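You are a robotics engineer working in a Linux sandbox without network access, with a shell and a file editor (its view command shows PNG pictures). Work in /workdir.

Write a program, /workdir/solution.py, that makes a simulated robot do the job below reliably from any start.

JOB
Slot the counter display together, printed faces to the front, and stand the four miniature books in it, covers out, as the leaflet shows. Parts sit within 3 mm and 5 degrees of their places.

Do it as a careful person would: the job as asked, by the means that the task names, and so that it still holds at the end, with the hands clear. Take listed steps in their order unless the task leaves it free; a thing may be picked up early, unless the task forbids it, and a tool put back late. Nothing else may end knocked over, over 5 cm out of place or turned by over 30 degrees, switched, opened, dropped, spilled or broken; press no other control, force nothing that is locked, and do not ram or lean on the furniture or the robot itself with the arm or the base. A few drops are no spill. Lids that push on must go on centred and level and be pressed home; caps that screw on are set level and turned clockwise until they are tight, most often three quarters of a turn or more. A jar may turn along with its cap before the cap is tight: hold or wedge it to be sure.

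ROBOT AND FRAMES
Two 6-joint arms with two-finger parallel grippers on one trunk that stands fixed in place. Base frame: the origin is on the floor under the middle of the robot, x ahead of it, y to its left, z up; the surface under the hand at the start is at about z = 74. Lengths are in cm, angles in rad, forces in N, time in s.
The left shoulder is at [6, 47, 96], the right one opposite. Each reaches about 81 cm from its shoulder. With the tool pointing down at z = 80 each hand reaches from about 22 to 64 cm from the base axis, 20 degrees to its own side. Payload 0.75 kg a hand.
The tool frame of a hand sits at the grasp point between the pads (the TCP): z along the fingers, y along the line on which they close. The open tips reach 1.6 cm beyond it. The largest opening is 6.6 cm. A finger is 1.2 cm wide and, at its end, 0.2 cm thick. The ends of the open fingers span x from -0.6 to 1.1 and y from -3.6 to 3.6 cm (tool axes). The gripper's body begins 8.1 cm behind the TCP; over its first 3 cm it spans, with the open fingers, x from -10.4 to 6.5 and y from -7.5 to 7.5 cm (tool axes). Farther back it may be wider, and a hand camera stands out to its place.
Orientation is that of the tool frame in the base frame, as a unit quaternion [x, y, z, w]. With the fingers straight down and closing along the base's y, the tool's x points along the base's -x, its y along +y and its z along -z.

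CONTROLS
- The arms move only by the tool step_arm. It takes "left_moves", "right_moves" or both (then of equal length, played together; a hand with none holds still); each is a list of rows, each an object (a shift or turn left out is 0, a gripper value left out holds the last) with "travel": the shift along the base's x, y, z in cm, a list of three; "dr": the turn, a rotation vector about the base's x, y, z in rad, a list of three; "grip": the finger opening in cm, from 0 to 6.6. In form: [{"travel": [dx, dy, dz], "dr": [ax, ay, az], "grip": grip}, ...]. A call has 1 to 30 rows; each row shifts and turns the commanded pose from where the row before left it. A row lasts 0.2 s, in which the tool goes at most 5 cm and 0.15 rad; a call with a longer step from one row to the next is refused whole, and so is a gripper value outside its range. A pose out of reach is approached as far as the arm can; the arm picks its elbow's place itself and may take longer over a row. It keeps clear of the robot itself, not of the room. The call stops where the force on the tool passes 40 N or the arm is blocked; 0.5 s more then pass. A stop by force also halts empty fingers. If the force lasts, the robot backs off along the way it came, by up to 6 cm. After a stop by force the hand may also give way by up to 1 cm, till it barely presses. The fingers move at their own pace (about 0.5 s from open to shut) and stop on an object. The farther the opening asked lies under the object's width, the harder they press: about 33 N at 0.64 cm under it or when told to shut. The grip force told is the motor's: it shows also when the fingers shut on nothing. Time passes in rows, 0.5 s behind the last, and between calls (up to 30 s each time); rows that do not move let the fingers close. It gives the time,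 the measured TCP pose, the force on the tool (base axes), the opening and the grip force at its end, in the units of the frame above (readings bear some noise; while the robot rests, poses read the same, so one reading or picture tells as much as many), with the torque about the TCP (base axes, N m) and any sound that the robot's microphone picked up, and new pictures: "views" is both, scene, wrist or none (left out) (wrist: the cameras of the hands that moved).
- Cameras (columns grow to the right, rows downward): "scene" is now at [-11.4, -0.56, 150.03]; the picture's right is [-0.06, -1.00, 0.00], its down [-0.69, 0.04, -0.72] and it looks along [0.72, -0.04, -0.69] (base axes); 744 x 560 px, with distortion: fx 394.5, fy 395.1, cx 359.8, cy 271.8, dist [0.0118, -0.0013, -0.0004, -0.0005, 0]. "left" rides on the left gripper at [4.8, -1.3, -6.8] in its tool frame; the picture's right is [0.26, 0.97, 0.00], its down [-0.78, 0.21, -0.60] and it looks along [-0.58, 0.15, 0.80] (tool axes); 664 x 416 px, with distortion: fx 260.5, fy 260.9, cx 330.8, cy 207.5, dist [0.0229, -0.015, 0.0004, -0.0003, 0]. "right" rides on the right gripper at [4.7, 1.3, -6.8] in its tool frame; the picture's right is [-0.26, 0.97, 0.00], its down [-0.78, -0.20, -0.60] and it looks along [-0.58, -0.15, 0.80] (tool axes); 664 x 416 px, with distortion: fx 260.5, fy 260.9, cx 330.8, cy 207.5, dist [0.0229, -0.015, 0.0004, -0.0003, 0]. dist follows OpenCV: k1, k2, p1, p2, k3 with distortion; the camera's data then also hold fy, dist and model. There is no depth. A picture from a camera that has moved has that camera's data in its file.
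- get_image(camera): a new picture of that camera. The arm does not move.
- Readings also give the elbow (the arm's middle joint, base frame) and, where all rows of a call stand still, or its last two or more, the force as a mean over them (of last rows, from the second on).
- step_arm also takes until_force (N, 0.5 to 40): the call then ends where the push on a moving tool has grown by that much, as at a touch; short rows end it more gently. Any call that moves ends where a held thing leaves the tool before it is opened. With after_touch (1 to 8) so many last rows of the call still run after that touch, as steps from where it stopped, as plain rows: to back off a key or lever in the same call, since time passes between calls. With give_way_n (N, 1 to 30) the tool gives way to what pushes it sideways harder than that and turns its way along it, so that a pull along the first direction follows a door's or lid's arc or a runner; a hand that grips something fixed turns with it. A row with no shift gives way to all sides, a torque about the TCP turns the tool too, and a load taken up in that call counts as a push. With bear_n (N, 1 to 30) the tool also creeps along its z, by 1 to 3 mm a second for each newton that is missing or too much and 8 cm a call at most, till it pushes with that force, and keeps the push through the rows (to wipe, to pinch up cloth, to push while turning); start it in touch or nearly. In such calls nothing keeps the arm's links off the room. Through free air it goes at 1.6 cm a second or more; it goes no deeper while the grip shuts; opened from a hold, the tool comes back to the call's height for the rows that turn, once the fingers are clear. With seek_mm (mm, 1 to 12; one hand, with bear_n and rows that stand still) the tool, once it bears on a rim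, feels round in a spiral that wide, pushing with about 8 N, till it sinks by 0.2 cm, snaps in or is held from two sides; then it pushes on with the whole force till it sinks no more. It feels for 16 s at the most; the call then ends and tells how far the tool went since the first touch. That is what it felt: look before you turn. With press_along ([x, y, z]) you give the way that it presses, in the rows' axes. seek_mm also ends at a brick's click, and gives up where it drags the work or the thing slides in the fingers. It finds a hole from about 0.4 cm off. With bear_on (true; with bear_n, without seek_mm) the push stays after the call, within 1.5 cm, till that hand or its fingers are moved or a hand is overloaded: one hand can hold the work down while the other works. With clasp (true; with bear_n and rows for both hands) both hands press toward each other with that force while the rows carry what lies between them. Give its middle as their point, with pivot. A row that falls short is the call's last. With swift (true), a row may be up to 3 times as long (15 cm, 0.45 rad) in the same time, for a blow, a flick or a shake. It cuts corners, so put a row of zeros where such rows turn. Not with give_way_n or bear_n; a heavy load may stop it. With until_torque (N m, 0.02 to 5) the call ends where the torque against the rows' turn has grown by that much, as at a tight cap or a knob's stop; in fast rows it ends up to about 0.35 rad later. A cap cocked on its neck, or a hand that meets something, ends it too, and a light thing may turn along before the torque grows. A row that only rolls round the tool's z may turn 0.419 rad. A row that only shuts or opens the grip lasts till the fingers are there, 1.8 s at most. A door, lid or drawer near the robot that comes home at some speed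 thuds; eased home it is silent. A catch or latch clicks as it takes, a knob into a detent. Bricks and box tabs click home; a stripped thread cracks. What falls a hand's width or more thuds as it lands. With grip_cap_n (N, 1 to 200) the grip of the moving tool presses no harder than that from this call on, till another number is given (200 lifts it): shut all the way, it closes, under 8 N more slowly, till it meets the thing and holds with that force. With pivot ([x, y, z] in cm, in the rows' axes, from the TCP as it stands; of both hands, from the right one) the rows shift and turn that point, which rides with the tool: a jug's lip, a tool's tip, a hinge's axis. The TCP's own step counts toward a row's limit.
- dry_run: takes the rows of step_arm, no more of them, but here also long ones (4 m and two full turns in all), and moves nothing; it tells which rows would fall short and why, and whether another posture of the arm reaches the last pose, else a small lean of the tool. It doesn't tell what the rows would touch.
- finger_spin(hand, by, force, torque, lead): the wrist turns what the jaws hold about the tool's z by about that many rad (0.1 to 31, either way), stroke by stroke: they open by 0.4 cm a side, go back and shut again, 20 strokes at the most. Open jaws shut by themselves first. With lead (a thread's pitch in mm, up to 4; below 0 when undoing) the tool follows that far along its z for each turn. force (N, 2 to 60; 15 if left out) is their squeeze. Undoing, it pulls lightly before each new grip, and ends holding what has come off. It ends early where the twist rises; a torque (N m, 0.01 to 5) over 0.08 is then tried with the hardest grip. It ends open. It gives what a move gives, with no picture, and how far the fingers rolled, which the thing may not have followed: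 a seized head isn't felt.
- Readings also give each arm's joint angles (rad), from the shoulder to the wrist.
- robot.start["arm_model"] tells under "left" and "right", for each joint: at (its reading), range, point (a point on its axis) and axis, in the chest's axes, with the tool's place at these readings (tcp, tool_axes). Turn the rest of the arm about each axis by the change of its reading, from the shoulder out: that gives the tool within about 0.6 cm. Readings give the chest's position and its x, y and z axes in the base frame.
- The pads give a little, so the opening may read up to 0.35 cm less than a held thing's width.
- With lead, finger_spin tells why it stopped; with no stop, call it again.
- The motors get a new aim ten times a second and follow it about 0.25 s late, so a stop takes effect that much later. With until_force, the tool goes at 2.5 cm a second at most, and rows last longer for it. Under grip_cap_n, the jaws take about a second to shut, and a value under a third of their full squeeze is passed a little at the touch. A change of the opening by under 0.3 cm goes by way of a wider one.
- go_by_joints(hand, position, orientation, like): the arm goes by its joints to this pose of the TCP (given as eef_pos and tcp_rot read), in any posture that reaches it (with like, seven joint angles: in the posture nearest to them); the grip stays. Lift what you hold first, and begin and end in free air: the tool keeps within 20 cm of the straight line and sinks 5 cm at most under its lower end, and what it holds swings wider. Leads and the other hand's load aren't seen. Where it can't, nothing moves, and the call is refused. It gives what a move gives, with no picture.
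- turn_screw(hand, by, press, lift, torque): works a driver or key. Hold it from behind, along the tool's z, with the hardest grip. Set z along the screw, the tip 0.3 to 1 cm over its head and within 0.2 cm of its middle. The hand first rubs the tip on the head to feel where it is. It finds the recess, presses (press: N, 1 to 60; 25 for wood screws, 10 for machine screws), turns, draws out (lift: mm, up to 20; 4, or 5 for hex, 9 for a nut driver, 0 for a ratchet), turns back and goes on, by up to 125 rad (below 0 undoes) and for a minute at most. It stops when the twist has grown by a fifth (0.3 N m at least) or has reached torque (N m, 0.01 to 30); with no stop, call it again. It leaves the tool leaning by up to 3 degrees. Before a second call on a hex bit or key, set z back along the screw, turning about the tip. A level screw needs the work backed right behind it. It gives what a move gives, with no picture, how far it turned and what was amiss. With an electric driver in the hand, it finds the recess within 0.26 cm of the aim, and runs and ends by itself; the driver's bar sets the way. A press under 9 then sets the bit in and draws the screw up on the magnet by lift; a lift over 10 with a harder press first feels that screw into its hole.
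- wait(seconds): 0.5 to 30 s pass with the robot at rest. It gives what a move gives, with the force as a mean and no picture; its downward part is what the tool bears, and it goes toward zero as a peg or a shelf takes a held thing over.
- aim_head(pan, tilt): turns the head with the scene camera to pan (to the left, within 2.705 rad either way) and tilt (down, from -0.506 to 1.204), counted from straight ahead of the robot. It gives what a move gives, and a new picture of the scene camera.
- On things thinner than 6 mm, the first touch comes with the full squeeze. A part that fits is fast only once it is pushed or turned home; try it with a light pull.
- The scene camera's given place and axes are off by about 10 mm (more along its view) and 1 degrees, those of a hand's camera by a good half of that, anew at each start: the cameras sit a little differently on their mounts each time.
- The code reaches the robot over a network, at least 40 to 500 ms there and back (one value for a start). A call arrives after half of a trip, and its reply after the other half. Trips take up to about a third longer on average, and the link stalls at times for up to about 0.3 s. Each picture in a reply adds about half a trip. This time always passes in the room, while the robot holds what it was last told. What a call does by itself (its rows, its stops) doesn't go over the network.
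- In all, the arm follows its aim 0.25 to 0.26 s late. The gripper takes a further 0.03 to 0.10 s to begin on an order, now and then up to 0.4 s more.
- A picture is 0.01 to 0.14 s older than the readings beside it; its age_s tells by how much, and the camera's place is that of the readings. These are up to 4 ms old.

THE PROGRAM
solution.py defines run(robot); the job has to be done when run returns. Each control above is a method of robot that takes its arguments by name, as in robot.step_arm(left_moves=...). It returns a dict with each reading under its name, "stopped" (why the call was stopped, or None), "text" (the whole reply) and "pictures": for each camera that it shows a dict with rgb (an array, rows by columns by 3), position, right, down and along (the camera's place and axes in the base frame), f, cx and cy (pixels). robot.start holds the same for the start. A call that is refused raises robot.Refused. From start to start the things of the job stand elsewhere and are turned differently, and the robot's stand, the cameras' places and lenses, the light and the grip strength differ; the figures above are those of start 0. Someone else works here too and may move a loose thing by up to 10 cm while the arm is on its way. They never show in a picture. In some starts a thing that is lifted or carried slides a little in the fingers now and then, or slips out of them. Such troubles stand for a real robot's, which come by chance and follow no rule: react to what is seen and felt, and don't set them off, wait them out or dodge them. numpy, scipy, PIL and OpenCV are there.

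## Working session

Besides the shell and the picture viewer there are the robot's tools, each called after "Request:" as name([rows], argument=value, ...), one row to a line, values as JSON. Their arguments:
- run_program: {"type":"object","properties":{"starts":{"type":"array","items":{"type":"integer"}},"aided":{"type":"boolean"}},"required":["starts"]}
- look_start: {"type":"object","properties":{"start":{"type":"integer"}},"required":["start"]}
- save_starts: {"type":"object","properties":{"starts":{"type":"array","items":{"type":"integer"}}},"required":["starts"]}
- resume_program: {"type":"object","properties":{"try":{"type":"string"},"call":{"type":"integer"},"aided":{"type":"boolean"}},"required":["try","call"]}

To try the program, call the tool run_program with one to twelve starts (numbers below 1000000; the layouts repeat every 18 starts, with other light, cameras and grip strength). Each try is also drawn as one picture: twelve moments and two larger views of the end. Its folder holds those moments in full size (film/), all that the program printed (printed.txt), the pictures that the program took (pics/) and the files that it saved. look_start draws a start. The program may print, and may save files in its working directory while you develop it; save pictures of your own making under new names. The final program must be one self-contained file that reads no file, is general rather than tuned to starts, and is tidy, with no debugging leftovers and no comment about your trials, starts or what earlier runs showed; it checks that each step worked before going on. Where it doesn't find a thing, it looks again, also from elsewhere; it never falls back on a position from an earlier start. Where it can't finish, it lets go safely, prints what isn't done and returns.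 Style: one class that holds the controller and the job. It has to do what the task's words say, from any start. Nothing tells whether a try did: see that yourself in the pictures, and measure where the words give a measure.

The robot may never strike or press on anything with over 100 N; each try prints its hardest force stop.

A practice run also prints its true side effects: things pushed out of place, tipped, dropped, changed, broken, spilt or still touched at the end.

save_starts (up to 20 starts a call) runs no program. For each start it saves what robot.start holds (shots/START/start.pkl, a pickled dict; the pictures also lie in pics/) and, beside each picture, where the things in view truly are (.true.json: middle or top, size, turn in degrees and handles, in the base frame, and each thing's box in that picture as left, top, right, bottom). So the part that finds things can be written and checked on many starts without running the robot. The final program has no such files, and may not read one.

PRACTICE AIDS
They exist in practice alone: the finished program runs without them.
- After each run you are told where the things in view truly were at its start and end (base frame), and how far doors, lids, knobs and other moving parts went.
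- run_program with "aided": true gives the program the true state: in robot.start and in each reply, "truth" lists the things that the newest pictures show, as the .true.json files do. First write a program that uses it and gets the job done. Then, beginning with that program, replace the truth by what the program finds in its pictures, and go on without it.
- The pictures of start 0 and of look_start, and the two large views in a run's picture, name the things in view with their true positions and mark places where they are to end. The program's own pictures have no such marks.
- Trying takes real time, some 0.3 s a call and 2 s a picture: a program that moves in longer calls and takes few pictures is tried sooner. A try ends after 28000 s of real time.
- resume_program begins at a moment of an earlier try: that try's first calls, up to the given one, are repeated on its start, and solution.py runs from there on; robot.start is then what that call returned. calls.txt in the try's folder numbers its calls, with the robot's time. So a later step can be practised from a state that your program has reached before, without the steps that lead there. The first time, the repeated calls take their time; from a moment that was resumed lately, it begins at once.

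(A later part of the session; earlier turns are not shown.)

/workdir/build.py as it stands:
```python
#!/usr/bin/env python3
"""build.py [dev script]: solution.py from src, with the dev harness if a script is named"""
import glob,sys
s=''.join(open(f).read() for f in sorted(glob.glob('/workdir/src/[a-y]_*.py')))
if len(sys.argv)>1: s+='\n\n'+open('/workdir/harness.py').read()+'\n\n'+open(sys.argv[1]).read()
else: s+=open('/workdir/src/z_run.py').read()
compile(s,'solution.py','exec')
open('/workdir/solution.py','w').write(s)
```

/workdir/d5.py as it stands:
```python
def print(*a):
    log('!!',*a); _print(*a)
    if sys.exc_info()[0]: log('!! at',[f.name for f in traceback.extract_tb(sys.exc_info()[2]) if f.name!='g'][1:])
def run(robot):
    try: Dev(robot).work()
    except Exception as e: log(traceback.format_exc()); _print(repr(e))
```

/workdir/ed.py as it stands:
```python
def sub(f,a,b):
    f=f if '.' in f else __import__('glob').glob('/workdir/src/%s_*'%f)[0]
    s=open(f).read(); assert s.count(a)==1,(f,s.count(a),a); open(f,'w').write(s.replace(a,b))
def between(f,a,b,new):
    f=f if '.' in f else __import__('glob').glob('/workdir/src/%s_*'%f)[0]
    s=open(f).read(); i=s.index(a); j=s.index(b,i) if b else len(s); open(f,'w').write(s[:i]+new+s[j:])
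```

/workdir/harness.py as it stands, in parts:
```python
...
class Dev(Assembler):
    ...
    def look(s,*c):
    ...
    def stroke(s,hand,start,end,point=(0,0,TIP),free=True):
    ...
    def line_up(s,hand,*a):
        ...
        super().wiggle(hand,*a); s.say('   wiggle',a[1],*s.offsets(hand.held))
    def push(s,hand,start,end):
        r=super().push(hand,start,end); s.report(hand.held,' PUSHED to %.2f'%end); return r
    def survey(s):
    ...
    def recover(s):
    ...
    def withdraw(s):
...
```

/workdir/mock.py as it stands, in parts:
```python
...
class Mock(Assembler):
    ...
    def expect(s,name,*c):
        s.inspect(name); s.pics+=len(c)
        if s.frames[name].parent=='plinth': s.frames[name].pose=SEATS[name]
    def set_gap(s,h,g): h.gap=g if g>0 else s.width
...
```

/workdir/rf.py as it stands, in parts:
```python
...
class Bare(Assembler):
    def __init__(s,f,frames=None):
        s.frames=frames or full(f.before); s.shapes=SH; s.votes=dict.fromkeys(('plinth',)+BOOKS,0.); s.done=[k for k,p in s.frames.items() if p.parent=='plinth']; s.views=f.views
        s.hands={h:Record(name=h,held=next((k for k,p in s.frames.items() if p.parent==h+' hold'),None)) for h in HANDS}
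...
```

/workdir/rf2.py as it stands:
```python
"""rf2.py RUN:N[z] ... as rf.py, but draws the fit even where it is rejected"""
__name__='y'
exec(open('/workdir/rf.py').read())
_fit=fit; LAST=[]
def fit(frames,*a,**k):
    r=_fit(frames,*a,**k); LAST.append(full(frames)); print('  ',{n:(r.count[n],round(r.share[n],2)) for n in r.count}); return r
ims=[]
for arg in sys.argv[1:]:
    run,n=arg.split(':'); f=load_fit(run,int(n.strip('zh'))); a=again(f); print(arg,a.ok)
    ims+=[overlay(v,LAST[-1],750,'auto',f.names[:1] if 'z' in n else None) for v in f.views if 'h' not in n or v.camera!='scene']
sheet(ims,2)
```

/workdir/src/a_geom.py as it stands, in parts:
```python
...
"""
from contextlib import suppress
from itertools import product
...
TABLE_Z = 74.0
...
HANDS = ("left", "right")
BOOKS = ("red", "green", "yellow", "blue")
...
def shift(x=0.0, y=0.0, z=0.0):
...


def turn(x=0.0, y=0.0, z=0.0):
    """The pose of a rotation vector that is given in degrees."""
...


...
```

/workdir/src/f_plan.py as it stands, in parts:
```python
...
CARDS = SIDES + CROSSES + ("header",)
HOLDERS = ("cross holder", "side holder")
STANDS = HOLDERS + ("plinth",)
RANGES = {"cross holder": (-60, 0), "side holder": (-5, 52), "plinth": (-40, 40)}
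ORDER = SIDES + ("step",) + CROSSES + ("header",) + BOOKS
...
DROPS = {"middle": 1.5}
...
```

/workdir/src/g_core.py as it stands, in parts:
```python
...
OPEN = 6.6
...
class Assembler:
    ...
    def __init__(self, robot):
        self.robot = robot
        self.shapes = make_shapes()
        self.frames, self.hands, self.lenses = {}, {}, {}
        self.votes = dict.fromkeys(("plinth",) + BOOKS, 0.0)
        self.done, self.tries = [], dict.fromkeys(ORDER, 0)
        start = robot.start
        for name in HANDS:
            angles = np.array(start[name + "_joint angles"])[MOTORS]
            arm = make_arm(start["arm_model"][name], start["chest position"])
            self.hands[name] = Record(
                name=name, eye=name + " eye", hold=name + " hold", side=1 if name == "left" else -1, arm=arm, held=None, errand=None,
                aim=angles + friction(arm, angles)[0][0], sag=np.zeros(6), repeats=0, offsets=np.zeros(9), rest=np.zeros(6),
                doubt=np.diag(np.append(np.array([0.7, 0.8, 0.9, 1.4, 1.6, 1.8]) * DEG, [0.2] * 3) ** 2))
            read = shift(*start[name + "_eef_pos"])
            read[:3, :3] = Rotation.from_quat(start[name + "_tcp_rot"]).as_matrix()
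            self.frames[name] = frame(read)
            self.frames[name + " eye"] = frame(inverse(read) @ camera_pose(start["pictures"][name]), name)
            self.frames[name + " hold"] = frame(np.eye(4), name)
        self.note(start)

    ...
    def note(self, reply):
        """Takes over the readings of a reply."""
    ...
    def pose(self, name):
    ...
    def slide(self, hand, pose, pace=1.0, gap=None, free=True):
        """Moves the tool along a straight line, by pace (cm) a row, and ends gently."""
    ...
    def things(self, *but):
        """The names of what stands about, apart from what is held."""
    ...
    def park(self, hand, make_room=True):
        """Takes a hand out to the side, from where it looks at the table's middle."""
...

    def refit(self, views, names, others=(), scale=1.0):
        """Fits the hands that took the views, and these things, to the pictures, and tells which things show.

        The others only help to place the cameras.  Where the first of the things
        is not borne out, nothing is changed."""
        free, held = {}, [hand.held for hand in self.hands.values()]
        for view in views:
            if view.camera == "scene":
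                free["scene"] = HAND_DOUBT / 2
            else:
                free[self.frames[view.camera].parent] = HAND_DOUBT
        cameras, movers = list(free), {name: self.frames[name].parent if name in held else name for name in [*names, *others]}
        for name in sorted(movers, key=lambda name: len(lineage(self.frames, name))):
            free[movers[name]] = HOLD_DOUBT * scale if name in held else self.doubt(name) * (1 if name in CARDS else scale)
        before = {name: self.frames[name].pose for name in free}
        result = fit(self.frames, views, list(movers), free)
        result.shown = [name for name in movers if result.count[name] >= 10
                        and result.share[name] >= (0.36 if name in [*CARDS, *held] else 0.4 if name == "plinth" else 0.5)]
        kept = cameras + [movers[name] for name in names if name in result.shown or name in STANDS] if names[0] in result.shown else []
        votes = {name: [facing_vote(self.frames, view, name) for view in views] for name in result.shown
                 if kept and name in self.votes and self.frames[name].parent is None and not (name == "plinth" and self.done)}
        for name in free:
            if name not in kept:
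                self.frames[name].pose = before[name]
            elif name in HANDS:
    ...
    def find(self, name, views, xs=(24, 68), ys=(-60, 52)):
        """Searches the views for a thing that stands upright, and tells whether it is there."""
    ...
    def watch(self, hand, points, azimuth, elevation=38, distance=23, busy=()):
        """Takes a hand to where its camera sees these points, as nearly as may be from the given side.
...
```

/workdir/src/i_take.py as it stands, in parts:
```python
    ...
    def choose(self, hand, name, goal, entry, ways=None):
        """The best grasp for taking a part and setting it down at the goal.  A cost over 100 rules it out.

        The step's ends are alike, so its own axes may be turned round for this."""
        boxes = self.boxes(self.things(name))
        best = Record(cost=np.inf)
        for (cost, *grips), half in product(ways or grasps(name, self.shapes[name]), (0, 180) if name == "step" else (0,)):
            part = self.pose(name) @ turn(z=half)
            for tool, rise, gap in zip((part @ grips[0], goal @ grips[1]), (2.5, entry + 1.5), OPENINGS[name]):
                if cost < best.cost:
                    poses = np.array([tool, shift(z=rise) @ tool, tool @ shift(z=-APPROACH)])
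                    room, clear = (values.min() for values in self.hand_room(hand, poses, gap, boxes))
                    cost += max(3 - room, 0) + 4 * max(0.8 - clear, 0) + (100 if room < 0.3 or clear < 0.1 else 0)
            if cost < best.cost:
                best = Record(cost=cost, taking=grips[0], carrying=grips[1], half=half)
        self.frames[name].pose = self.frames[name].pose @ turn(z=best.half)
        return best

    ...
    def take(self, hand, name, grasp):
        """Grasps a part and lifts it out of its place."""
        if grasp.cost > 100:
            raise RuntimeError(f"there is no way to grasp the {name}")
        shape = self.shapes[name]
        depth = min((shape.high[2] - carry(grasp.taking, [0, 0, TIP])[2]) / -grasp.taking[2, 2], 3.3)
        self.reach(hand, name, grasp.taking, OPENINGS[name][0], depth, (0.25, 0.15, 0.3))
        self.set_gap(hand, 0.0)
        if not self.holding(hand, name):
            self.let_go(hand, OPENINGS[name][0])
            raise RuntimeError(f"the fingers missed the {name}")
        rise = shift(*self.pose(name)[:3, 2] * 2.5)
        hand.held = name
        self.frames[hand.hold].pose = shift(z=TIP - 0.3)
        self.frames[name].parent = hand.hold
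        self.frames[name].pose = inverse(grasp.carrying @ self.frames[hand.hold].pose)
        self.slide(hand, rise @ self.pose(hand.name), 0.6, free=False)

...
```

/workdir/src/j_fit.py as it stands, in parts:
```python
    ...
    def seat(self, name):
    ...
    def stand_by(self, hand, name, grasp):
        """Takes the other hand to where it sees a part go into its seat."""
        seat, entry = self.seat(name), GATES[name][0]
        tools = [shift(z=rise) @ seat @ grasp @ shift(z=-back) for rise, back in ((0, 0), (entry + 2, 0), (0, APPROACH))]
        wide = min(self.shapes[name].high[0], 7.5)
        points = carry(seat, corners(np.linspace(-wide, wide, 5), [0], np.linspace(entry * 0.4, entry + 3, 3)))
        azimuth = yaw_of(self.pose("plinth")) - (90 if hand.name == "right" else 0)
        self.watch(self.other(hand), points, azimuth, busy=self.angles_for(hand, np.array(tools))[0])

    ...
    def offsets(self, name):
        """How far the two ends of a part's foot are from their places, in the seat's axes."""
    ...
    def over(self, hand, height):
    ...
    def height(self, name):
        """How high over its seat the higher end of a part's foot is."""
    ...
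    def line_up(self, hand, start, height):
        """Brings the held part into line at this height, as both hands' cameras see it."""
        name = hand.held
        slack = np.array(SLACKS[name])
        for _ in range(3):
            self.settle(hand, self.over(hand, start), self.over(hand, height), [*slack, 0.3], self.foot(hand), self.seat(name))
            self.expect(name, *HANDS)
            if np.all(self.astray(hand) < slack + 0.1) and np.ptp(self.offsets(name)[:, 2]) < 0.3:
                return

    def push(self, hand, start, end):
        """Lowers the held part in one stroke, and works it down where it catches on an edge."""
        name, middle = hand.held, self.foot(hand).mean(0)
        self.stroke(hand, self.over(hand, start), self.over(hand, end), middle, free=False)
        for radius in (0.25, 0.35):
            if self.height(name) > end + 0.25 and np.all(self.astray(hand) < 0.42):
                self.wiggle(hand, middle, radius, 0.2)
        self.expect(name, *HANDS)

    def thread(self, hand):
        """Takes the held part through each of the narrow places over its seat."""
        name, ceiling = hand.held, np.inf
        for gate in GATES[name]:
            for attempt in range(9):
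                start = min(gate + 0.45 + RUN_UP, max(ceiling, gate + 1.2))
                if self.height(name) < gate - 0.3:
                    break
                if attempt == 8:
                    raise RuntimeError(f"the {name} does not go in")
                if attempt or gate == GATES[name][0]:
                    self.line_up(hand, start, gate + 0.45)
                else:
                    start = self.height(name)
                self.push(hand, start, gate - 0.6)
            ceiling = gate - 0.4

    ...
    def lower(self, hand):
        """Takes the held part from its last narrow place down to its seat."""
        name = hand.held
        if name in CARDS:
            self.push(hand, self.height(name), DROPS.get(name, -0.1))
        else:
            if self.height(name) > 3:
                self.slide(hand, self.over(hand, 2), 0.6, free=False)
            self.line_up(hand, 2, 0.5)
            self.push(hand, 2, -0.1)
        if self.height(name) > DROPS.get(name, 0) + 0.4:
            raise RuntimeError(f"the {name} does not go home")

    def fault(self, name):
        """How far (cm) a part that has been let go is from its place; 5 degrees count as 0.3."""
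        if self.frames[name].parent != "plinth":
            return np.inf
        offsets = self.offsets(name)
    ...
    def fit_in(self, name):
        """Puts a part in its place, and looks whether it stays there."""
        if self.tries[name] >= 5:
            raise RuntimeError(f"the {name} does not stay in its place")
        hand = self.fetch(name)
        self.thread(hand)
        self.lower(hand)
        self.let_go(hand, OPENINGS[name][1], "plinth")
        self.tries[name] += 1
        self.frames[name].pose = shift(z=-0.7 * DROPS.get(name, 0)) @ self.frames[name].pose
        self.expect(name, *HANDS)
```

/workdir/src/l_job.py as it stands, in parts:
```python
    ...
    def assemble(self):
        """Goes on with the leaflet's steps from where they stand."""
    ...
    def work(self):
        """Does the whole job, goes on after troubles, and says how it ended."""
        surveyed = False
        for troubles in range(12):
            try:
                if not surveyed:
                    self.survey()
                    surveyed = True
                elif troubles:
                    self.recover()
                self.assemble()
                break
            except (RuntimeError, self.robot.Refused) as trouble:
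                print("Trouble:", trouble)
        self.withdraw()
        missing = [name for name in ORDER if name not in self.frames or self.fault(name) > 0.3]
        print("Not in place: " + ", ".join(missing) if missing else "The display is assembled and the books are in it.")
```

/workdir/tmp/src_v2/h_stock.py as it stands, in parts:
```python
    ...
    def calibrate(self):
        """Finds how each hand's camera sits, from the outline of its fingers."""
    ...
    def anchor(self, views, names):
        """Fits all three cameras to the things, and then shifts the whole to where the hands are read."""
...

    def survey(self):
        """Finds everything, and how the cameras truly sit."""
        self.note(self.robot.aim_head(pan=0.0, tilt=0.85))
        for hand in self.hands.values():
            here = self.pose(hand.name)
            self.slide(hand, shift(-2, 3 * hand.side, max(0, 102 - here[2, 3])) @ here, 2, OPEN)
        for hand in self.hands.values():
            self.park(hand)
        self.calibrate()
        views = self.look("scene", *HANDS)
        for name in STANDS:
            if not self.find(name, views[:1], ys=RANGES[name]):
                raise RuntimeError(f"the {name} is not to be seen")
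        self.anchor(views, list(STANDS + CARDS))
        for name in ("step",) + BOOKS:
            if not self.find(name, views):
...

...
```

```bash
cd /workdir && python3 - <<'E'
from ed import *
between('g','        result.shown = [','        kept = ','''        result.shown = [name for name in movers if self.borne_out(name, result)]
''')
sub('g','    def refit(self','''    def borne_out(self, name, result):
        """Whether a fit found enough of a thing's edges.  A card may also be vouched for by what it stands in."""
        parent = self.frames[name].parent
        need = (0.36 if name in CARDS or parent else 0.4 if name == "plinth" else 0.5) * 0.9 ** min(self.setbacks, 3)
        group = [other for other in self.group(parent) if other in result.count] if parent in STANDS else [name]
        together = np.average([result.share[other] for other in group], weights=[result.count[other] + 1 for other in group])
        return result.count[name] >= 10 and result.share[name] >= (0.6 * need if name in CARDS and together > 0.45 else need)

    def refit(self''')
sub('g','''        self.done, self.tries = [], dict.fromkeys(ORDER, 0)
''','''        self.done, self.tries, self.grasps_used, self.setbacks = [], Counter(), Counter(), 0
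''')
sub('a','from contextlib','from collections import Counter\nfrom contextlib')
sub('i','''            part = self.pose(name) @ turn(z=half)
''','''            part, key = self.pose(name) @ turn(z=half), (name, grips[0].tobytes())
            cost += 1.5 * self.grasps_used[key] * bool(self.setbacks)
''')
sub('i','carrying=grips[1], half=half)','carrying=grips[1], half=half, key=key)')
sub('i','''The step's ends are alike, so its own axes may be turned round for this."""''','''After a trouble, grasps that are not yet tried come first.  The step's ends
        are alike, so its own axes may be turned round for this."""''')
sub('i','''        shape = self.shapes[name]
        depth''','''        shape = self.shapes[name]
        self.grasps_used[grasp.key] += 1
        depth''')
sub('j','''- (90 if hand.name == "right" else 0)
''','''- (90 if hand.name == "right" else 0) + (0, -25, 25)[self.setbacks % 3]
''')
between('j','        else:\n            if self.height(name) > 3','        if self.height(name) > DROPS','''        else:
            if self.height(name) > 3:
                self.slide(hand, self.over(hand, 2), 0.6, free=False)
            self.line_up(hand, 2, 0.5)
            aside = np.zeros(2)
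            for attempt in range(5):
                self.push(hand, 2, -0.1, aside)
                if np.linalg.norm(self.offsets(name).mean(0)[:2] * ((0.6, 1.3) if name == "step" else 1)) < 0.12 + 0.015 * attempt:
                    break
                aside -= 0.6 * self.offsets(name).mean(0)[:2]
''')
sub('j','''    def push(self, hand, start, end):''','''    def push(self, hand, start, end, aside=(0, 0)):''')
sub('j','''        self.stroke(hand, self.over(hand, start), self.over(hand, end), middle, free=False)
''','''        aim = shift(*self.seat(name)[:2, :2] @ aside)
        self.stroke(hand, aim @ self.over(hand, start), aim @ self.over(hand, end), middle, free=False)
''')
sub('j','''        self.expect(name, *HANDS)
''' + '''
    def thread''','''        self.expect(name, *HANDS)

    def thread''')
sub('j','''@ self.frames[name].pose
        self.expect(name, *HANDS)
''','''@ self.frames[name].pose
        self.expect(name, *HANDS)
        self.setbacks = 0
''')
sub('harness.py','''    def push(s,hand,start,end):
        r=super().push(hand,start,end)''','''    def push(s,hand,start,end,*a):
        r=super().push(hand,start,end,*a)''')
between('h','    def survey(self',None,'''    def seek(self, name, views):
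        """Searches for a thing near where it was and then everywhere, if need be from other places."""
        x, y = self.pose(name)[:2, 3] if name in self.frames else (0, 0)
        for side in (14, 34, None):
            if x > 0 and self.find(name, views, (x - 12, x + 12), (y - 12, y + 12)) or self.find(name, views):
                self.refit(views, self.group(name), self.things(*self.group(name)))
                return views
            if side is None:
                raise RuntimeError(f"the {name} is not to be seen")
            for hand in self.hands.values():
                if not hand.held:
                    self.watch(hand, [(42, side * hand.side, TABLE_Z)], 180 - 50 * hand.side, 55, 36)
            views = self.look("scene", *HANDS)
            self.refit(views, [stand for stand in STANDS if stand != name])

    def survey(self):
        """Finds everything, and how the cameras truly sit.  Each new try looks with the head turned otherwise."""
        self.frames.pop("scene", None)
        self.note(self.robot.aim_head(pan=(0.0, 0.2, -0.2)[self.setbacks % 3], tilt=0.85 + 0.1 * (self.setbacks % 2)))
        for hand in self.hands.values():
            here = self.pose(hand.name)
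            self.slide(hand, shift(-2, 3 * hand.side, max(0, 102 - here[2, 3])) @ here, 2, OPEN)
        for hand in self.hands.values():
            self.park(hand)
        self.calibrate()
        views = self.look("scene", *HANDS)
        for name in STANDS:
            if not self.find(name, views[:1], ys=RANGES[name]):
                raise RuntimeError(f"the {name} is not to be seen")
        self.anchor(views, list(STANDS + CARDS))
        for name in ("step",) + BOOKS:
            if not self.find(name, views):
                views = self.seek(name, views)
        self.refit(views, self.things())

    def take_stock(self):
        """Stands back, and searches anew for whatever is no longer where it was."""
        for hand in self.hands.values():
            if not hand.held:
                self.park(hand)
        views = self.look("scene", *HANDS)
        names = sorted(self.things(), key=lambda name: name not in HOLDERS)
        result = self.refit(views, names)
        for name in names:
            if self.frames[name].parent is None and result.count[name] >= 10 and name not in result.shown:
                views = self.seek(name, views)
''')
between('l','        for troubles in range','        self.withdraw()','''        for _ in range(25):
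            try:
                if not surveyed:
                    self.survey()
                    surveyed, self.setbacks = True, 0
                else:
                    self.recover()
                self.assemble()
                break
            except (RuntimeError, self.robot.Refused) as trouble:
                print("Trouble:", trouble)
                self.setbacks += 1
                if self.setbacks > 6:
                    break
''')
sub('rf.py','s.views=f.views','s.views=f.views; s.setbacks=0')
sub('mock.py',"        if s.frames[name].parent=='plinth'","        if s.frames[name].parent=='plinth'")
E
python3 rf.py 020_start4:5 020_start4:8 019_start6:5; python3 mock.py "m.assemble(); m.withdraw()" 3;  ./build.py d5.py
```

```text
020_start4:5 left side True 136 0.32 1.2s {'plinth': np.float64(0.01), 'blue': np.float64(0.05)}
020_start4:8 left side True 138 0.32 1.2s {'plinth': np.float64(0.01), 'blue': np.float64(0.07)}
019_start6:5 plinth True 326 0.46 0.8s {'plinth': np.float64(0.0)}
3 [ 36. -10.] 464s 196p 30cpu step:0.0 t0 | put [  8. -27.] -77 | drag -111 r2.7 | left:1.2 t30 | righ:2.0 t50 | step:1.0 t0 | back:0.3 t0 | midd:0.3 t0 | lip:2.6 t0 | head:0.3 t0 | gree:0.9 t35 | yell:2.0 t35 | blue:2.0 t35 | TURN | red:0.0 t0 | put [-0. -0.] -100 | red:1.2 t35
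```

Request:
run_program(starts=[22,21,18,19], aided=true)

```text
start 22: the program ran to its end; ended at 316 s after 158 calls; force stops 0; side effects: display step is still touched; picture: runs/021_start22/film.png
truly, at the start (base frame, cm): display plinth middle [46.2, -12.7, 75.0], turned 173.0 degrees; side panel middle [59.8, 14.6, 82.5], turned -100.0 degrees; side panel middle [58.6, 7.7, 82.5], turned -100.0 degrees; front lip middle [41.2, -39.8, 76.6], turned -77.0 degrees; middle panel middle [60.5, -35.4, 79.2], turned -77.0 degrees; back panel middle [66.1, -34.2, 83.3], turned -77.0 degrees; card step middle [43.9, -31.2, 77.8], turned 99.0 degrees; header sign middle [54.3, -36.8, 78.8], turned -77.0 degrees; red miniature book middle [48.1, 8.6, 78.9], turned 170.0 degrees; green miniature book middle [43.3, 18.9, 78.9], turned 170.0 degrees; yellow miniature book middle [49.7, 17.9, 78.9], turned 170.0 degrees; blue miniature book middle [41.2, 7.1, 78.9], turned 158.0 degrees; cross panel holder middle [53.8, -36.9, 75.0], turned -77.0 degrees; side panel holder middle [53.4, 12.5, 75.1], turned -100.0 degrees
truly, at the end (base frame, cm): display plinth middle [37.1, -10.3, 75.0], turned -140.0 degrees; side panel middle [31.0, -15.4, 82.3], turned -140.0 degrees; side panel middle [43.2, -5.3, 82.3], turned -140.0 degrees; front lip middle [41.2, -39.8, 76.6], turned -77.0 degrees; middle panel middle [60.5, -35.4, 79.2], turned -77.0 degrees; back panel middle [66.1, -34.2, 83.3], turned -77.0 degrees; card step middle [36.2, -9.1, 82.5], turned -133.0 degrees; header sign middle [54.3, -36.8, 78.8], turned -77.0 degrees; red miniature book middle [48.1, 8.6, 78.9], turned 170.0 degrees; green miniature book middle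 [43.3, 18.9, 78.9], turned 170.0 degrees; yellow miniature book middle [49.7, 17.9, 78.9], turned 170.0 degrees; blue miniature book middle [41.2, 7.1, 78.9], turned 158.0 degrees; side panel holder middle [53.4, 12.5, 75.1], turned -100.0 degrees; cross panel holder middle [53.8, -36.9, 75.0], turned -77.0 degrees; counter display leaflet middle [82.3, -8.7, 87.3], turned -89.0 degrees
Trouble: the step is not where it was
Trouble: the right hand finds no free way
Trouble: the right hand finds no free way
Trouble: the right hand finds no free way
Trouble: the right hand finds no free way
Trouble: the right hand finds no free way
Trouble: the right hand finds no free way
Not in place: step, back, middle, lip, header, red, green, yellow, blue

start 21: the program ran to its end; ended at 627 s after 292 calls; force stops 0; side effects: display step is still touched; picture: runs/021_start21/film.png
truly, at the start (base frame, cm): display plinth middle [48.7, -12.1, 75.0], turned -24.0 degrees; side panel middle [53.4, 17.2, 82.5], turned -93.0 degrees; side panel middle [53.0, 10.2, 82.5], turned -93.0 degrees; front lip middle [33.6, -45.3, 76.6], turned -77.0 degrees; middle panel middle [52.9, -41.0, 79.2], turned -77.0 degrees; back panel middle [58.5, -39.7, 83.3], turned -77.0 degrees; card step middle [31.8, -16.6, 77.0], turned -86.0 degrees; header sign middle [46.8, -42.4, 78.8], turned -77.0 degrees; red miniature book middle [43.7, 10.8, 78.9], turned -19.0 degrees; green miniature book middle [36.6, 19.8, 78.9], turned 177.0 degrees; yellow miniature book middle [43.1, 19.4, 78.9], turned 177.0 degrees; blue miniature book middle [36.0, 10.4, 78.9], turned 177.0 degrees; cross panel holder middle [46.3, -42.5, 75.0], turned -77.0 degrees; side panel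 holder middle [47.3, 14.5, 75.1], turned -93.0 degrees; counter display leaflet middle [77.2, -18.7, 87.3], turned -89.0 degrees
truly, at the end (base frame, cm): display plinth middle [35.9, -10.5, 75.0], turned -133.0 degrees; side panel middle [30.8, -16.0, 82.3], turned -133.0 degrees; side panel middle [41.2, -4.7, 82.3], turned -133.0 degrees; front lip middle [33.6, -45.3, 76.6], turned -77.0 degrees; middle panel middle [52.9, -41.0, 79.2], turned -77.0 degrees; back panel middle [58.5, -39.8, 83.3], turned -77.0 degrees; card step middle [38.1, -12.1, 82.4], turned 41.0 degrees; header sign middle [46.8, -42.4, 78.8], turned -77.0 degrees; red miniature book middle [43.7, 10.8, 78.9], turned -19.0 degrees; green miniature book middle [36.6, 19.8, 78.9], turned 177.0 degrees; yellow miniature book middle [43.1, 19.4, 78.9], turned 177.0 degrees; blue miniature book middle [36.0, 10.4, 78.9], turned 177.0 degrees; side panel holder middle [47.3, 14.5, 75.1], turned -93.0 degrees; cross panel holder middle [46.3, -42.5, 75.0], turned -77.0 degrees; counter display leaflet middle [77.2, -18.7, 87.3], turned -89.0 degrees
Trouble: the step is not where it was
Trouble: the right hand finds no free way
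Trouble: the right hand finds no free way
Trouble: the right hand finds no free way
Trouble: the right hand finds no free way
Trouble: the right hand finds no free way
Trouble: the right hand finds no free way
Trouble: the right hand finds no free way
Not in place: step, back, middle, lip, header, red, green, yellow, blue

start 18: the program ran to its end; ended at 1012 s after 511 calls; force stops 0; side effects: none; picture: runs/021_start18/film.png
truly, at the start (base frame, cm): display plinth middle [55.6, 0.5, 75.0], turned 172.0 degrees; side panel middle [54.1, 24.7, 82.5], turned -95.0 degrees; side panel middle [53.4, 17.7, 82.5], turned -95.0 degrees; front lip middle [35.5, -30.0, 76.6], turned -87.0 degrees; middle panel middle [55.3, -28.8, 79.2], turned -87.0 degrees; back panel middle [61.0, -28.5, 83.3], turned -87.0 degrees; card step middle [35.7, -1.2, 77.0], turned -29.0 degrees; header sign middle [49.0, -29.2, 78.8], turned -87.0 degrees; red miniature book middle [42.9, 17.9, 78.9], turned 175.0 degrees; green miniature book middle [38.9, 27.4, 78.9], turned -19.0 degrees; yellow miniature book middle [43.8, 27.2, 78.9], turned 175.0 degrees; blue miniature book middle [36.4, 18.5, 78.9], turned 175.0 degrees; cross panel holder middle [48.5, -29.2, 75.0], turned -87.0 degrees; side panel holder middle [47.8, 22.1, 75.1], turned -95.0 degrees; counter display leaflet middle [77.5, -3.0, 87.3], turned -90.0 degrees
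truly, at the end (base frame, cm): display plinth middle [36.6, -4.6, 75.0], turned -135.0 degrees; side panel middle [31.3, -9.8, 82.3], turned -135.0 degrees; side panel middle [42.0, 0.8, 82.3], turned -135.0 degrees; front lip middle [33.4, -1.3, 77.8], turned -135.0 degrees; middle panel middle [36.1, -4.0, 80.4], turned -135.0 degrees; back panel middle [39.3, -7.2, 84.5], turned -135.0 degrees; header sign middle [39.3, -7.2, 95.0], turned -135.0 degrees; red miniature book middle [40.3, -3.1, 86.1], turned 136.0 degrees; green miniature book middle [35.4, -8.0, 86.1], turned 135.0 degrees; yellow miniature book middle [37.3, -0.2, 80.1], turned 136.0 degrees; blue miniature book middle [32.0, -5.2, 80.1], turned 136.0 degrees; cross panel holder middle [48.4, -29.2, 75.0], turned -87.0 degrees; side panel holder middle [47.8, 22.1, 75.1], turned -95.0 degrees
Not in place: step

start 19: the program ran to its end; ended at 1152 s after 507 calls; force stops 0; side effects: none; picture: runs/021_start19/film.png
truly, at the start (base frame, cm): display plinth middle [56.9, 3.0, 75.0], turned 85.0 degrees; side panel middle [57.2, 30.4, 82.5], turned -96.0 degrees; side panel middle [56.5, 23.4, 82.5], turned -96.0 degrees; front lip middle [39.5, -21.4, 76.6], turned -90.0 degrees; middle panel middle [59.3, -21.3, 79.2], turned -90.0 degrees; back panel middle [65.1, -21.2, 83.3], turned -90.0 degrees; card step middle [46.0, -21.4, 77.8], turned -90.0 degrees; header sign middle [53.0, -21.3, 78.8], turned -90.0 degrees; red miniature book middle [46.0, 23.7, 78.9], turned 174.0 degrees; green miniature book middle [40.5, 33.7, 78.9], turned 174.0 degrees; yellow miniature book middle [46.9, 33.0, 78.9], turned 174.0 degrees; blue miniature book middle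 [39.5, 24.4, 78.9], turned 174.0 degrees; cross panel holder middle [52.5, -21.3, 75.0], turned -90.0 degrees; side panel holder middle [50.9, 27.9, 75.1], turned -96.0 degrees
truly, at the end (base frame, cm): display plinth middle [36.3, 1.7, 75.0], turned -137.0 degrees; side panel middle [30.8, -3.4, 82.3], turned -137.0 degrees; side panel middle [41.7, 6.9, 82.3], turned -137.0 degrees; front lip middle [33.1, 5.1, 77.8], turned -137.0 degrees; middle panel middle [35.7, 2.3, 80.4], turned -137.0 degrees; back panel middle [38.8, -1.1, 84.5], turned -137.0 degrees; card step middle [37.4, 0.6, 79.0], turned 43.0 degrees; header sign middle [38.9, -1.0, 95.0], turned -137.0 degrees; red miniature book middle [39.9, 3.3, 86.1], turned 135.0 degrees; green miniature book middle [34.7, -1.8, 86.1], turned 136.0 degrees; yellow miniature book middle [37.0, 6.2, 80.1], turned 135.0 degrees; blue miniature book middle [31.8, 1.3, 80.1], turned 136.0 degrees; side panel holder middle [50.9, 27.9, 75.1], turned -96.0 degrees; cross panel holder middle [52.6, -21.3, 75.0], turned -90.0 degrees
Not in place: step
```

```bash
cd /workdir; cat > sm <<'E'
#!/bin/bash
# sm RUN : summary of all starts of a run
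for d in runs/$1_*; do echo "== $d"; ./lg2 $(basename $d) | grep -E "!! |FREE|END|Error|PUT" | sed -E 's/^\[([0-9]+) ([0-9]+)s\] FREE fault ([^ ]+) ([a-z ]+) ends.*/\4@\2(\3)/; s/^\[.*END ([a-z ]+) fault [^ ]+ true/\1/; s/ yaw -?0//; s/ tilt 0//; s/^\[[0-9]+ [0-9]+s\] PUT ([a-z]+).*/put-\1/' | tr -d "'" | tr '\n' ' ' | sed 's/!! /\n  /g' | cut -c1-700; echo; done
E
chmod +x sm; ./sm 021
```

```text
== runs/021_start18
put-step left side@172(.08) right side@228(.02) step@346(.21) back@424(.00) middle@494(.00) lip@608(.00) header@693(.03) red@763(.27) red@798(.11) green@868(.17) blue@934(.18) yellow@1001(.09) left side [. .14 .] right side [-.07 .08 .] step - back [-.07 -.05 .] middle [-.07 .02 .] lip [-.07 -.05 -.] header [-.07 -.05 .] red [-.08 .06 -.] yaw 1 green [-.35 .06 -.] yellow [-.01 .05 -.] yaw 1 blue [.08 -.16 -.] yaw 1 
  Not in place: step 

== runs/021_start19
left side@181(.00) right side@253(.05) step@327(.10) back@517(.04) middle@612(.00) lip@682(.00) header@836(.02) red@925(.19) blue@996(.20) yellow@1073(.13) green@1141(.14) left side [-.12 0 .] right side [-.02 0 .] step [-.05 .05 .] yaw -180 back [.08 -.05 .] middle [.03 -.05 .] lip [.02 -.12 -.] header [-.06 -.05 .] red [-.12 -.21 -.] yaw 2 green [-.04 -.03 -.] yaw 3 yellow [.02 -.14 -.] yaw 2 blue [-.04 -.11 -.] yaw 3 
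  Not in place: step 

== runs/021_start21

  Trouble: the step is not where it was 
  at [assemble, set_plinth, set_plinth, shelve_step, take, take, reach, expect] put-step left side@201(.04) right side@340(.06) step@477(.65) step@546(.71) 
  Trouble: the right hand finds no free way 
  at [assemble, fit_in, fit_in, fetch, travel] 
  Trouble: the right hand finds no free way 
  at [assemble, fit_in, fit_in, fetch, travel] 
  Trouble: the right hand finds no free way 
  at [assemble, fit_in, fit_in, fetch, travel] 
  Trouble: the right hand finds no free way 
  at [assemble, fit_in, fit_in, fetch, travel] 
  Trouble: the right hand finds no free way 
  at [assemble, fit_in, fit_in, fetch, travel] 
  Trouble: the right hand finds no free way 
  at [assemble, fit_in, fit_in, fetch, travel] 
  Trouble: the right hand finds no free way 
  at [assemble, fit_in, fit_in, fetch, travel] put-step left side [-.08 .36 .] tilt 3 right side [.02 0 .] 
  Not in place: step, back, middle, lip, header, red, green, yellow, blue 

== runs/021_start22
left side@128(.00) right side@179(.12) 
  Trouble: the step is not where it was 
  at [assemble, fit_in, fit_in, lower, line_up, line_up, expect] 
  Trouble: the right hand finds no free way 
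  at [assemble, fit_in, fit_in, fetch, travel] 
  Trouble: the right hand finds no free way 
  at [assemble, fit_in, fit_in, fetch, travel] 
  Trouble: the right hand finds no free way 
  at [assemble, fit_in, fit_in, fetch, travel] 
  Trouble: the right hand finds no free way 
  at [assemble, fit_in, fit_in, fetch, travel] 
  Trouble: the right hand finds no free way 
  at [assemble, fit_in, fit_in, fetch, travel] 
  Trouble: the right hand finds no free way 
  at [assemble, fit_in, fit_in, fetch, travel] put-step left side [.09 .39 .] tilt 4 right side [-.01 -.45 .] tilt 3 
  Not in place: step, back, middle, lip, header, red, green, yellow, blue 
```

```bash
cd /workdir && L(){ W=200 ./lg2 $1 "$2" | grep -vE "facing|checkpoint|END|vote| stroke|^\[[0-9]+ [0-9]+s\] (left|right|cross|side|back|middle|lip|header|plinth|step) " | sed -E 's/^\[([0-9]+) [0-9]+s\]/\1/' | head -$3 | cut -c1-${4:-165}; }; declare -f L > fn.sh; L 021_start22 "TAKE step" 26; echo; L 021_start21 "TAKE step cost 1" 42
```

```text
89 TAKE step cost 1.0 tilt 0
92 fit#19 right+scene step 97/0.92 moved [-.01 -.08 0 . .01 -.11] err [.34 -.33 -.] -.1 1.0s
95 fit#20 right+scene step 112/0.83 moved [.03 -.02 0 0 .02 .1] err [.35 -.29 -.01] -.0 1.1s
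96 THRUST r miss [-.02 -.03 .07] rot [0 .7 .3]
97 gap right .0 -> 3.85
103 fit#21 left+right step 158/0.82 moved [-.06 -.05 .17 .03 .85 .35] err [.35 0 .07] -.4 .8s
107 fit#22 left+right step 151/0.79 moved [-.08 -.02 0 .12 .16 .1] err [.39 -.05 .09] .4 1.0s
107 LINED step ends [-.27 -.14 14.01] [-.27 -.24 13.97] lean .2 mid [-.26 -.2 13.99] true [-.23 -.3 13.9] yaw -1 tilt 0 Fz .7
108 THRUST r miss [-.38 -.06 .59] rot [.1 1.1 .]
109 wiggle .25 [-.29 -.02 12.9] [-.29 -.17 12.75]
111 fit#23 left+right step 161/0.80 moved [-.9 .04 -.21 .47 10.51 -.68] err [.42 .01 .07] -.4 1.0s
111 PUSHED to 12.80 step ends [-1. .15 14.02] [-1.27 -.18 11.24] lean .7 mid [-.56 -.06 12.57] true [-.52 -.17 12.5] yaw -1 tilt 11 Fz .5
117 fit#24 left+right step 165/0.83 moved [-.13 .07 -.06 -.13 1.74 .04] err [.43 -.06 -.02] .4 .7s
122 fit#25 left+right step 158/0.83 moved [0 0 . .17 .16 -.12] err [.42 -.09 -.04] -.2 .5s
122 LINED step ends [-.4 .05 14.12] [-.41 -.2 13.99] lean .4 mid [-.38 -.1 14.06] true [-.37 -.3 14.1] yaw -1 tilt 0 Fz 1.3
123 THRUST r miss [-.02 -.06 .13] rot [.2 .2 -.2]
125 fit#26 left+right step 156/0.87 moved [-.03 .06 -.13 .5 .1 -.04] err [.35 -.06 -.2] .1 .8s
125 PUSHED to 12.80 step ends [-.3 -.1 12.83] [-.3 -.31 12.77] lean .7 mid [-.29 -.24 12.8] true [-.31 -.23 13.] yaw -1 tilt 0 Fz 1.6
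132 fit#27 left+right step 160/0.11 left side 45/0.14 moved [. 0 . 0 . .] err [.08 -.42 -1.32] -1.0 .6s
132 fit#28 left+right step 153/0.25 left side 38/0.16 moved [. 0 . 0 . .] err [.08 -.42 -1.32] -1.0 .7s
!! Trouble: the step is not where it was
!! at ['assemble', 'fit_in', 'fit_in', 'lower', 'line_up', 'line_up', 'expect']
132 RECOVER
137 fit#29 scene+left+right cross holder 94/0.69 left side 83/0.25 red 68/0.48 moved [-.11 .04 0 0 0 .22] err [.39 -.25 -.] -.0 1.5s
!! Trouble: the right hand finds no free way
!! at ['assemble', 'fit_in', 'fit_in', 'fetch', 'travel']

216 TAKE step cost 1.0 tilt 0
219 fit#48 right+scene step 86/0.99 moved [.07 -.06 -.01 .02 .01 .08] err [.08 .02 -.03] 179.5 1.2s
222 fit#49 right+scene step 106/0.99 moved [-.04 -.07 -.02 .01 .02 .01] err [.06 .1 -.04] 179.6 1.3s
223 THRUST r miss [-.09 -.2 -.06] rot [-.7 0 1.7]
224 gap right .0 -> 3.92
227 fit#50 left+right step 148/0.77 moved [.06 .2 0 1.38 .29 1.08] err [.14 .07 -.1] 179.7 .9s
233 fit#51 left+right step 147/0.79 moved [.07 .1 -.08 .81 -.06 .2] err [.18 -.02 .02] -179.5 .8s
239 fit#52 left+right step 146/0.78 moved [-.06 .02 .07 .05 .31 -.18] err [.21 -.02 -.] -179.8 1.0s
245 fit#53 left+right step 147/0.79 moved [.05 .04 0 .07 -.06 .09] err [.26 .01 .02] -179.5 1.2s
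245 LINED step ends [-.07 .45 .41] [-.08 .1 .42] lean -.6 mid [-.07 .3 .41] true [-.01 .27 .4] yaw 178 tilt 1 Fz .8
246 THRUST r miss [-.13 .26 .18] rot [-1.3 .2 -2.3]
248 fit#54 left+right step 147/0.82 moved [-.03 -.13 -.1 -.54 -.19 -.3] err [.19 .1 -.01] -179.8 .9s
248 PUSHED to -.10 step ends [-.08 .38 -.01] [-.1 -.34 -.01] lean -1.9 mid [-.08 .12 -.02] true [-.08 .2 .] yaw 177 tilt 2 Fz 4.8
250 gap right 5.0 -> 5.01
253 fit#55 left+right step 141/0.81 moved [.1 .08 -.01 .02 0 -1.04] err [.17 .06 .02] 179.5 .7s
253 FREE fault .71 step ends [-.01 .59 -.] [-.06 -.55 .04] lean -2.5 mid [-.04 .15 .02] true [-.01 .27 .] yaw 176 tilt 0 Fz -2.0
253 TAKE step cost 1.0 tilt 0
256 fit#56 right+scene step 85/0.98 moved [.08 -.05 -.02 .02 .01 .28] err [.07 .05 .01] 179.8 1.0s
259 fit#57 right+scene step 104/0.97 moved [-.06 -.03 -.02 .01 .02 -.07] err [.09 .11 -.02] 179.7 1.2s
264 THRUST r miss [-.19 -.44 -.08] rot [-.5 .1 1.8]
265 gap right .0 -> 3.93
!! Trouble: the right hand finds no free way
!! at ['assemble', 'fit_in', 'fit_in', 'fetch', 'travel']
267 RECOVER
271 fit#58 scene+left+right cross holder 118/0.66 moved [.14 -.01 0 0 0 .03] err [.34 -.16 -.01] -.1 1.8s
!! Trouble: the right hand finds no free way
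!! at ['assemble', 'fit_in', 'fit_in', 'fetch', 'travel']
271 RECOVER
275 fit#59 scene+left+right cross holder 125/0.67 moved [-.07 -.07 0 . 0 -.03] err [.26 -.1 -.01] -.1 1.5s
!! Trouble: the right hand finds no free way
!! at ['assemble', 'fit_in', 'fit_in', 'fetch', 'travel']
275 RECOVER
279 fit#60 scene+left+right cross holder 133/0.68 moved [-.07 -.05 0 0 0 .05] err [.19 -.05 -.01] -.0 1.6s
!! Trouble: the right hand finds no free way
!! at ['assemble', 'fit_in', 'fit_in', 'fetch', 'travel']
279 RECOVER
283 fit#61 scene+left+right cross holder 130/0.68 moved [-.04 -.04 0 . 0 -.12] err [.14 -.02 -.01] -.2 2.5s
!! Trouble: the right hand finds no free way
!! at ['assemble', 'fit_in', 'fit_in', 'fetch', 'travel']
283 RECOVER
287 fit#62 scene+left+right cross holder 134/0.67 moved [. -.04 0 . 0 -.15] err [.1 -.04 -.01] -.3 1.8s
!! Trouble: the right hand finds no free way
```

```bash
cd /workdir && W=200 ./lg2 021_start21 "TAKE step cost 1" | sed -E 's/^\[([0-9]+) [0-9]+s\]/\1/' | grep -E "stroke|THRUST|LINED|PUSHED|TAKE|gap" | head -30| cut -c1-140; echo;  W=200 ./lg2 021_start22 "TAKE step cost 1" | sed -E 's/^\[([0-9]+) [0-9]+s\]/\1/' | grep -E "stroke|THRUST" | head -24| cut -c1-140; W=200 ./lg2 021_start21 | grep -E "fit#[1-4] "
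```

```text
216 TAKE step cost 1.0 tilt 0
220 stroke r miss [.14 -.04 .15] rot [-.7 .6 .9]
223 THRUST r miss [-.09 -.2 -.06] rot [-.7 0 1.7]
224 gap right .0 -> 3.92
228 stroke r miss [-.04 .12 .03] rot [-.7 0 -1.1]
229 stroke r miss [-.09 .21 .12] rot [-.6 -.1 -1.4]
230 stroke r miss [-.02 .13 .04] rot [-.7 .2 -1.2]
231 stroke r miss [-.04 .16 .1] rot [-.6 0 -1.4]
234 stroke r miss [-.1 .04 -.08] rot [-.6 -.1 -1.]
235 stroke r miss [.07 .12 -.02] rot [-.6 0 -1.5]
236 stroke r miss [.03 .18 .03] rot [-.7 -.1 -1.3]
237 stroke r miss [-.04 .22 .02] rot [-.6 -.3 -1.3]
240 stroke r miss [.03 .18 .05] rot [-.7 .1 -1.]
241 stroke r miss [-.18 .21 -.01] rot [-.6 .2 -1.]
242 stroke r miss [.09 .23 -.04] rot [-.7 -.1 -1.2]
243 stroke r miss [-.07 .35 -.08] rot [-.6 0 -1.3]
245 LINED step ends [-.07 .45 .41] [-.08 .1 .42] lean -.6 mid [-.07 .3 .41] true [-.01 .27 .4] yaw 178 tilt 1 Fz .8
246 THRUST r miss [-.13 .26 .18] rot [-1.3 .2 -2.3]
248 PUSHED to -.10 step ends [-.08 .38 -.01] [-.1 -.34 -.01] lean -1.9 mid [-.08 .12 -.02] true [-.08 .2 .] yaw 177 tilt 2 Fz 4.8
250 gap right 5.0 -> 5.01
253 TAKE step cost 1.0 tilt 0
257 stroke r miss [-.05 -.48 .05] rot [-1.1 .3 1.4]
260 stroke r miss [-.03 -.6 -.04] rot [-.8 -.2 1.2]
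261 stroke r miss [-.03 -.58 -.04] rot [-.8 -.1 1.2]
262 stroke r miss [.02 -.48 -.03] rot [-.8 0 1.4]
263 stroke r miss [-.15 -.53 -.11] rot [-.7 0 1.5]
264 THRUST r miss [-.19 -.44 -.08] rot [-.5 .1 1.8]
265 gap right .0 -> 3.93

93 stroke r miss [.11 .11 -.17] rot [-.2 .4 -.1]
96 THRUST r miss [-.02 -.03 .07] rot [0 .7 .3]
104 stroke r miss [.01 -.17 .02] rot [.1 .1 -.1]
105 stroke r miss [.04 -.07 .14] rot [.1 0 -.1]
108 THRUST r miss [-.38 -.06 .59] rot [.1 1.1 .]
112 stroke r miss [-.13 -.09 .1] rot [-.1 .2 .2]
113 stroke r miss [-.17 .05 .09] rot [-.1 .3 -.1]
114 stroke r miss [-.15 .05 .01] rot [. .2 -.]
115 stroke r miss [.03 .06 -.01] rot [.1 -.2 -.1]
118 stroke r miss [.16 -.09 -.21] rot [. -.2 .2]
119 stroke r miss [.2 -.04 -.34] rot [.2 -.3 -.1]
120 stroke r miss [-.09 -.01 .2] rot [.2 .3 -.5]
123 THRUST r miss [-.02 -.06 .13] rot [.2 .2 -.2]
127 stroke r miss [-.63 -2.68 2.84] rot [-1.1 2.3 1.9]
128 stroke r miss [-.62 -2.62 2.44] rot [-1. 1.9 2.2]
129 stroke r miss [-.57 -2.53 2.06] rot [-.9 1.9 2.3]
130 stroke r miss [-.43 -2.51 1.68] rot [-.9 1.4 2.5]
[10 12s] fit#1 scene+left+right cross holder 150/0.67 moved [.01 0 0 0 -.01 .22] err [.35 .09 -.] -.2 4.2s
[13 42s] fit#2 right+scene step 142/0.27 moved [. 0 . 0 . .] err [-1.11 -6.44 -.01] 179.7 .8s
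[13 42s] fit#3 right+scene step 117/0.45 moved [. 0 . 0 . .] err [-1.11 -6.44 -.01] 179.7 .9s
[18 50s] fit#4 scene+left+right cross holder 148/0.68 step 113/0.32 moved [.1 -.06 -.01 0 0 .11] err [.32 -.02 -.01] -.1 1.9s
```

```bash
cd /workdir && cat an1.py; python3 rf2.py 021_start22:27 021_start21:2
```

```text
exec(open('/workdir/rp.py').read().split("if __name__")[0])
np.set_printoptions(precision=1,suppress=True,linewidth=200,formatter={'float':lambda x:'%5.1f'%x})
def moves(run,h):
    R=records(run);d=R[0][2];arm=make_arm(d['arm_model'][h],d['chest position'])
    q=np.array(d[h+'_joint angles'])[MOTORS];aim=q+friction(arm,q)[0][0];T=forward(arm,aim)[0][0]
    for i,(k,kw,r) in enumerate(R):
        if k=='step_arm' and h+'_moves' in kw:
            for row in kw[h+'_moves']: T=displaced(T,np.r_[row.get('travel',[0,0,0]),row.get('dr',[0,0,0])])
            a=backward(arm,T)[0][0];p=np.array(r[h+'_joint angles'])[MOTORS]
            yield i,len(kw[h+'_moves']),a-aim,p-q,a-p,p,r
            aim,q=a,p
if __name__=='__main__':
  for i,n,da,dq,lag,q,r in moves(sys.argv[1],sys.argv[2]):
    if int(sys.argv[3])<=i<=int(sys.argv[4]): print(i,'%2d'%n,'daim',np.clip(da*1e3,-99,99),'dq',np.clip(dq*1e3,-99,99),'lag',lag*1e3)
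   {'step': (160, 0.11), 'plinth': (171, 0.63), 'left side': (45, 0.14), 'right side': (85, 0.83)}
   {'step': (153, 0.25), 'plinth': (174, 0.63), 'left side': (38, 0.16), 'right side': (87, 0.81)}
021_start22:27 False
   {'step': (142, 0.27), 'cross holder': (64, 0.68), 'side holder': (168, 0.74), 'plinth': (314, 0.73)}
   {'step': (117, 0.45), 'cross holder': (63, 0.67), 'side holder': (166, 0.74), 'plinth': (310, 0.72)}
021_start21:2 False
```

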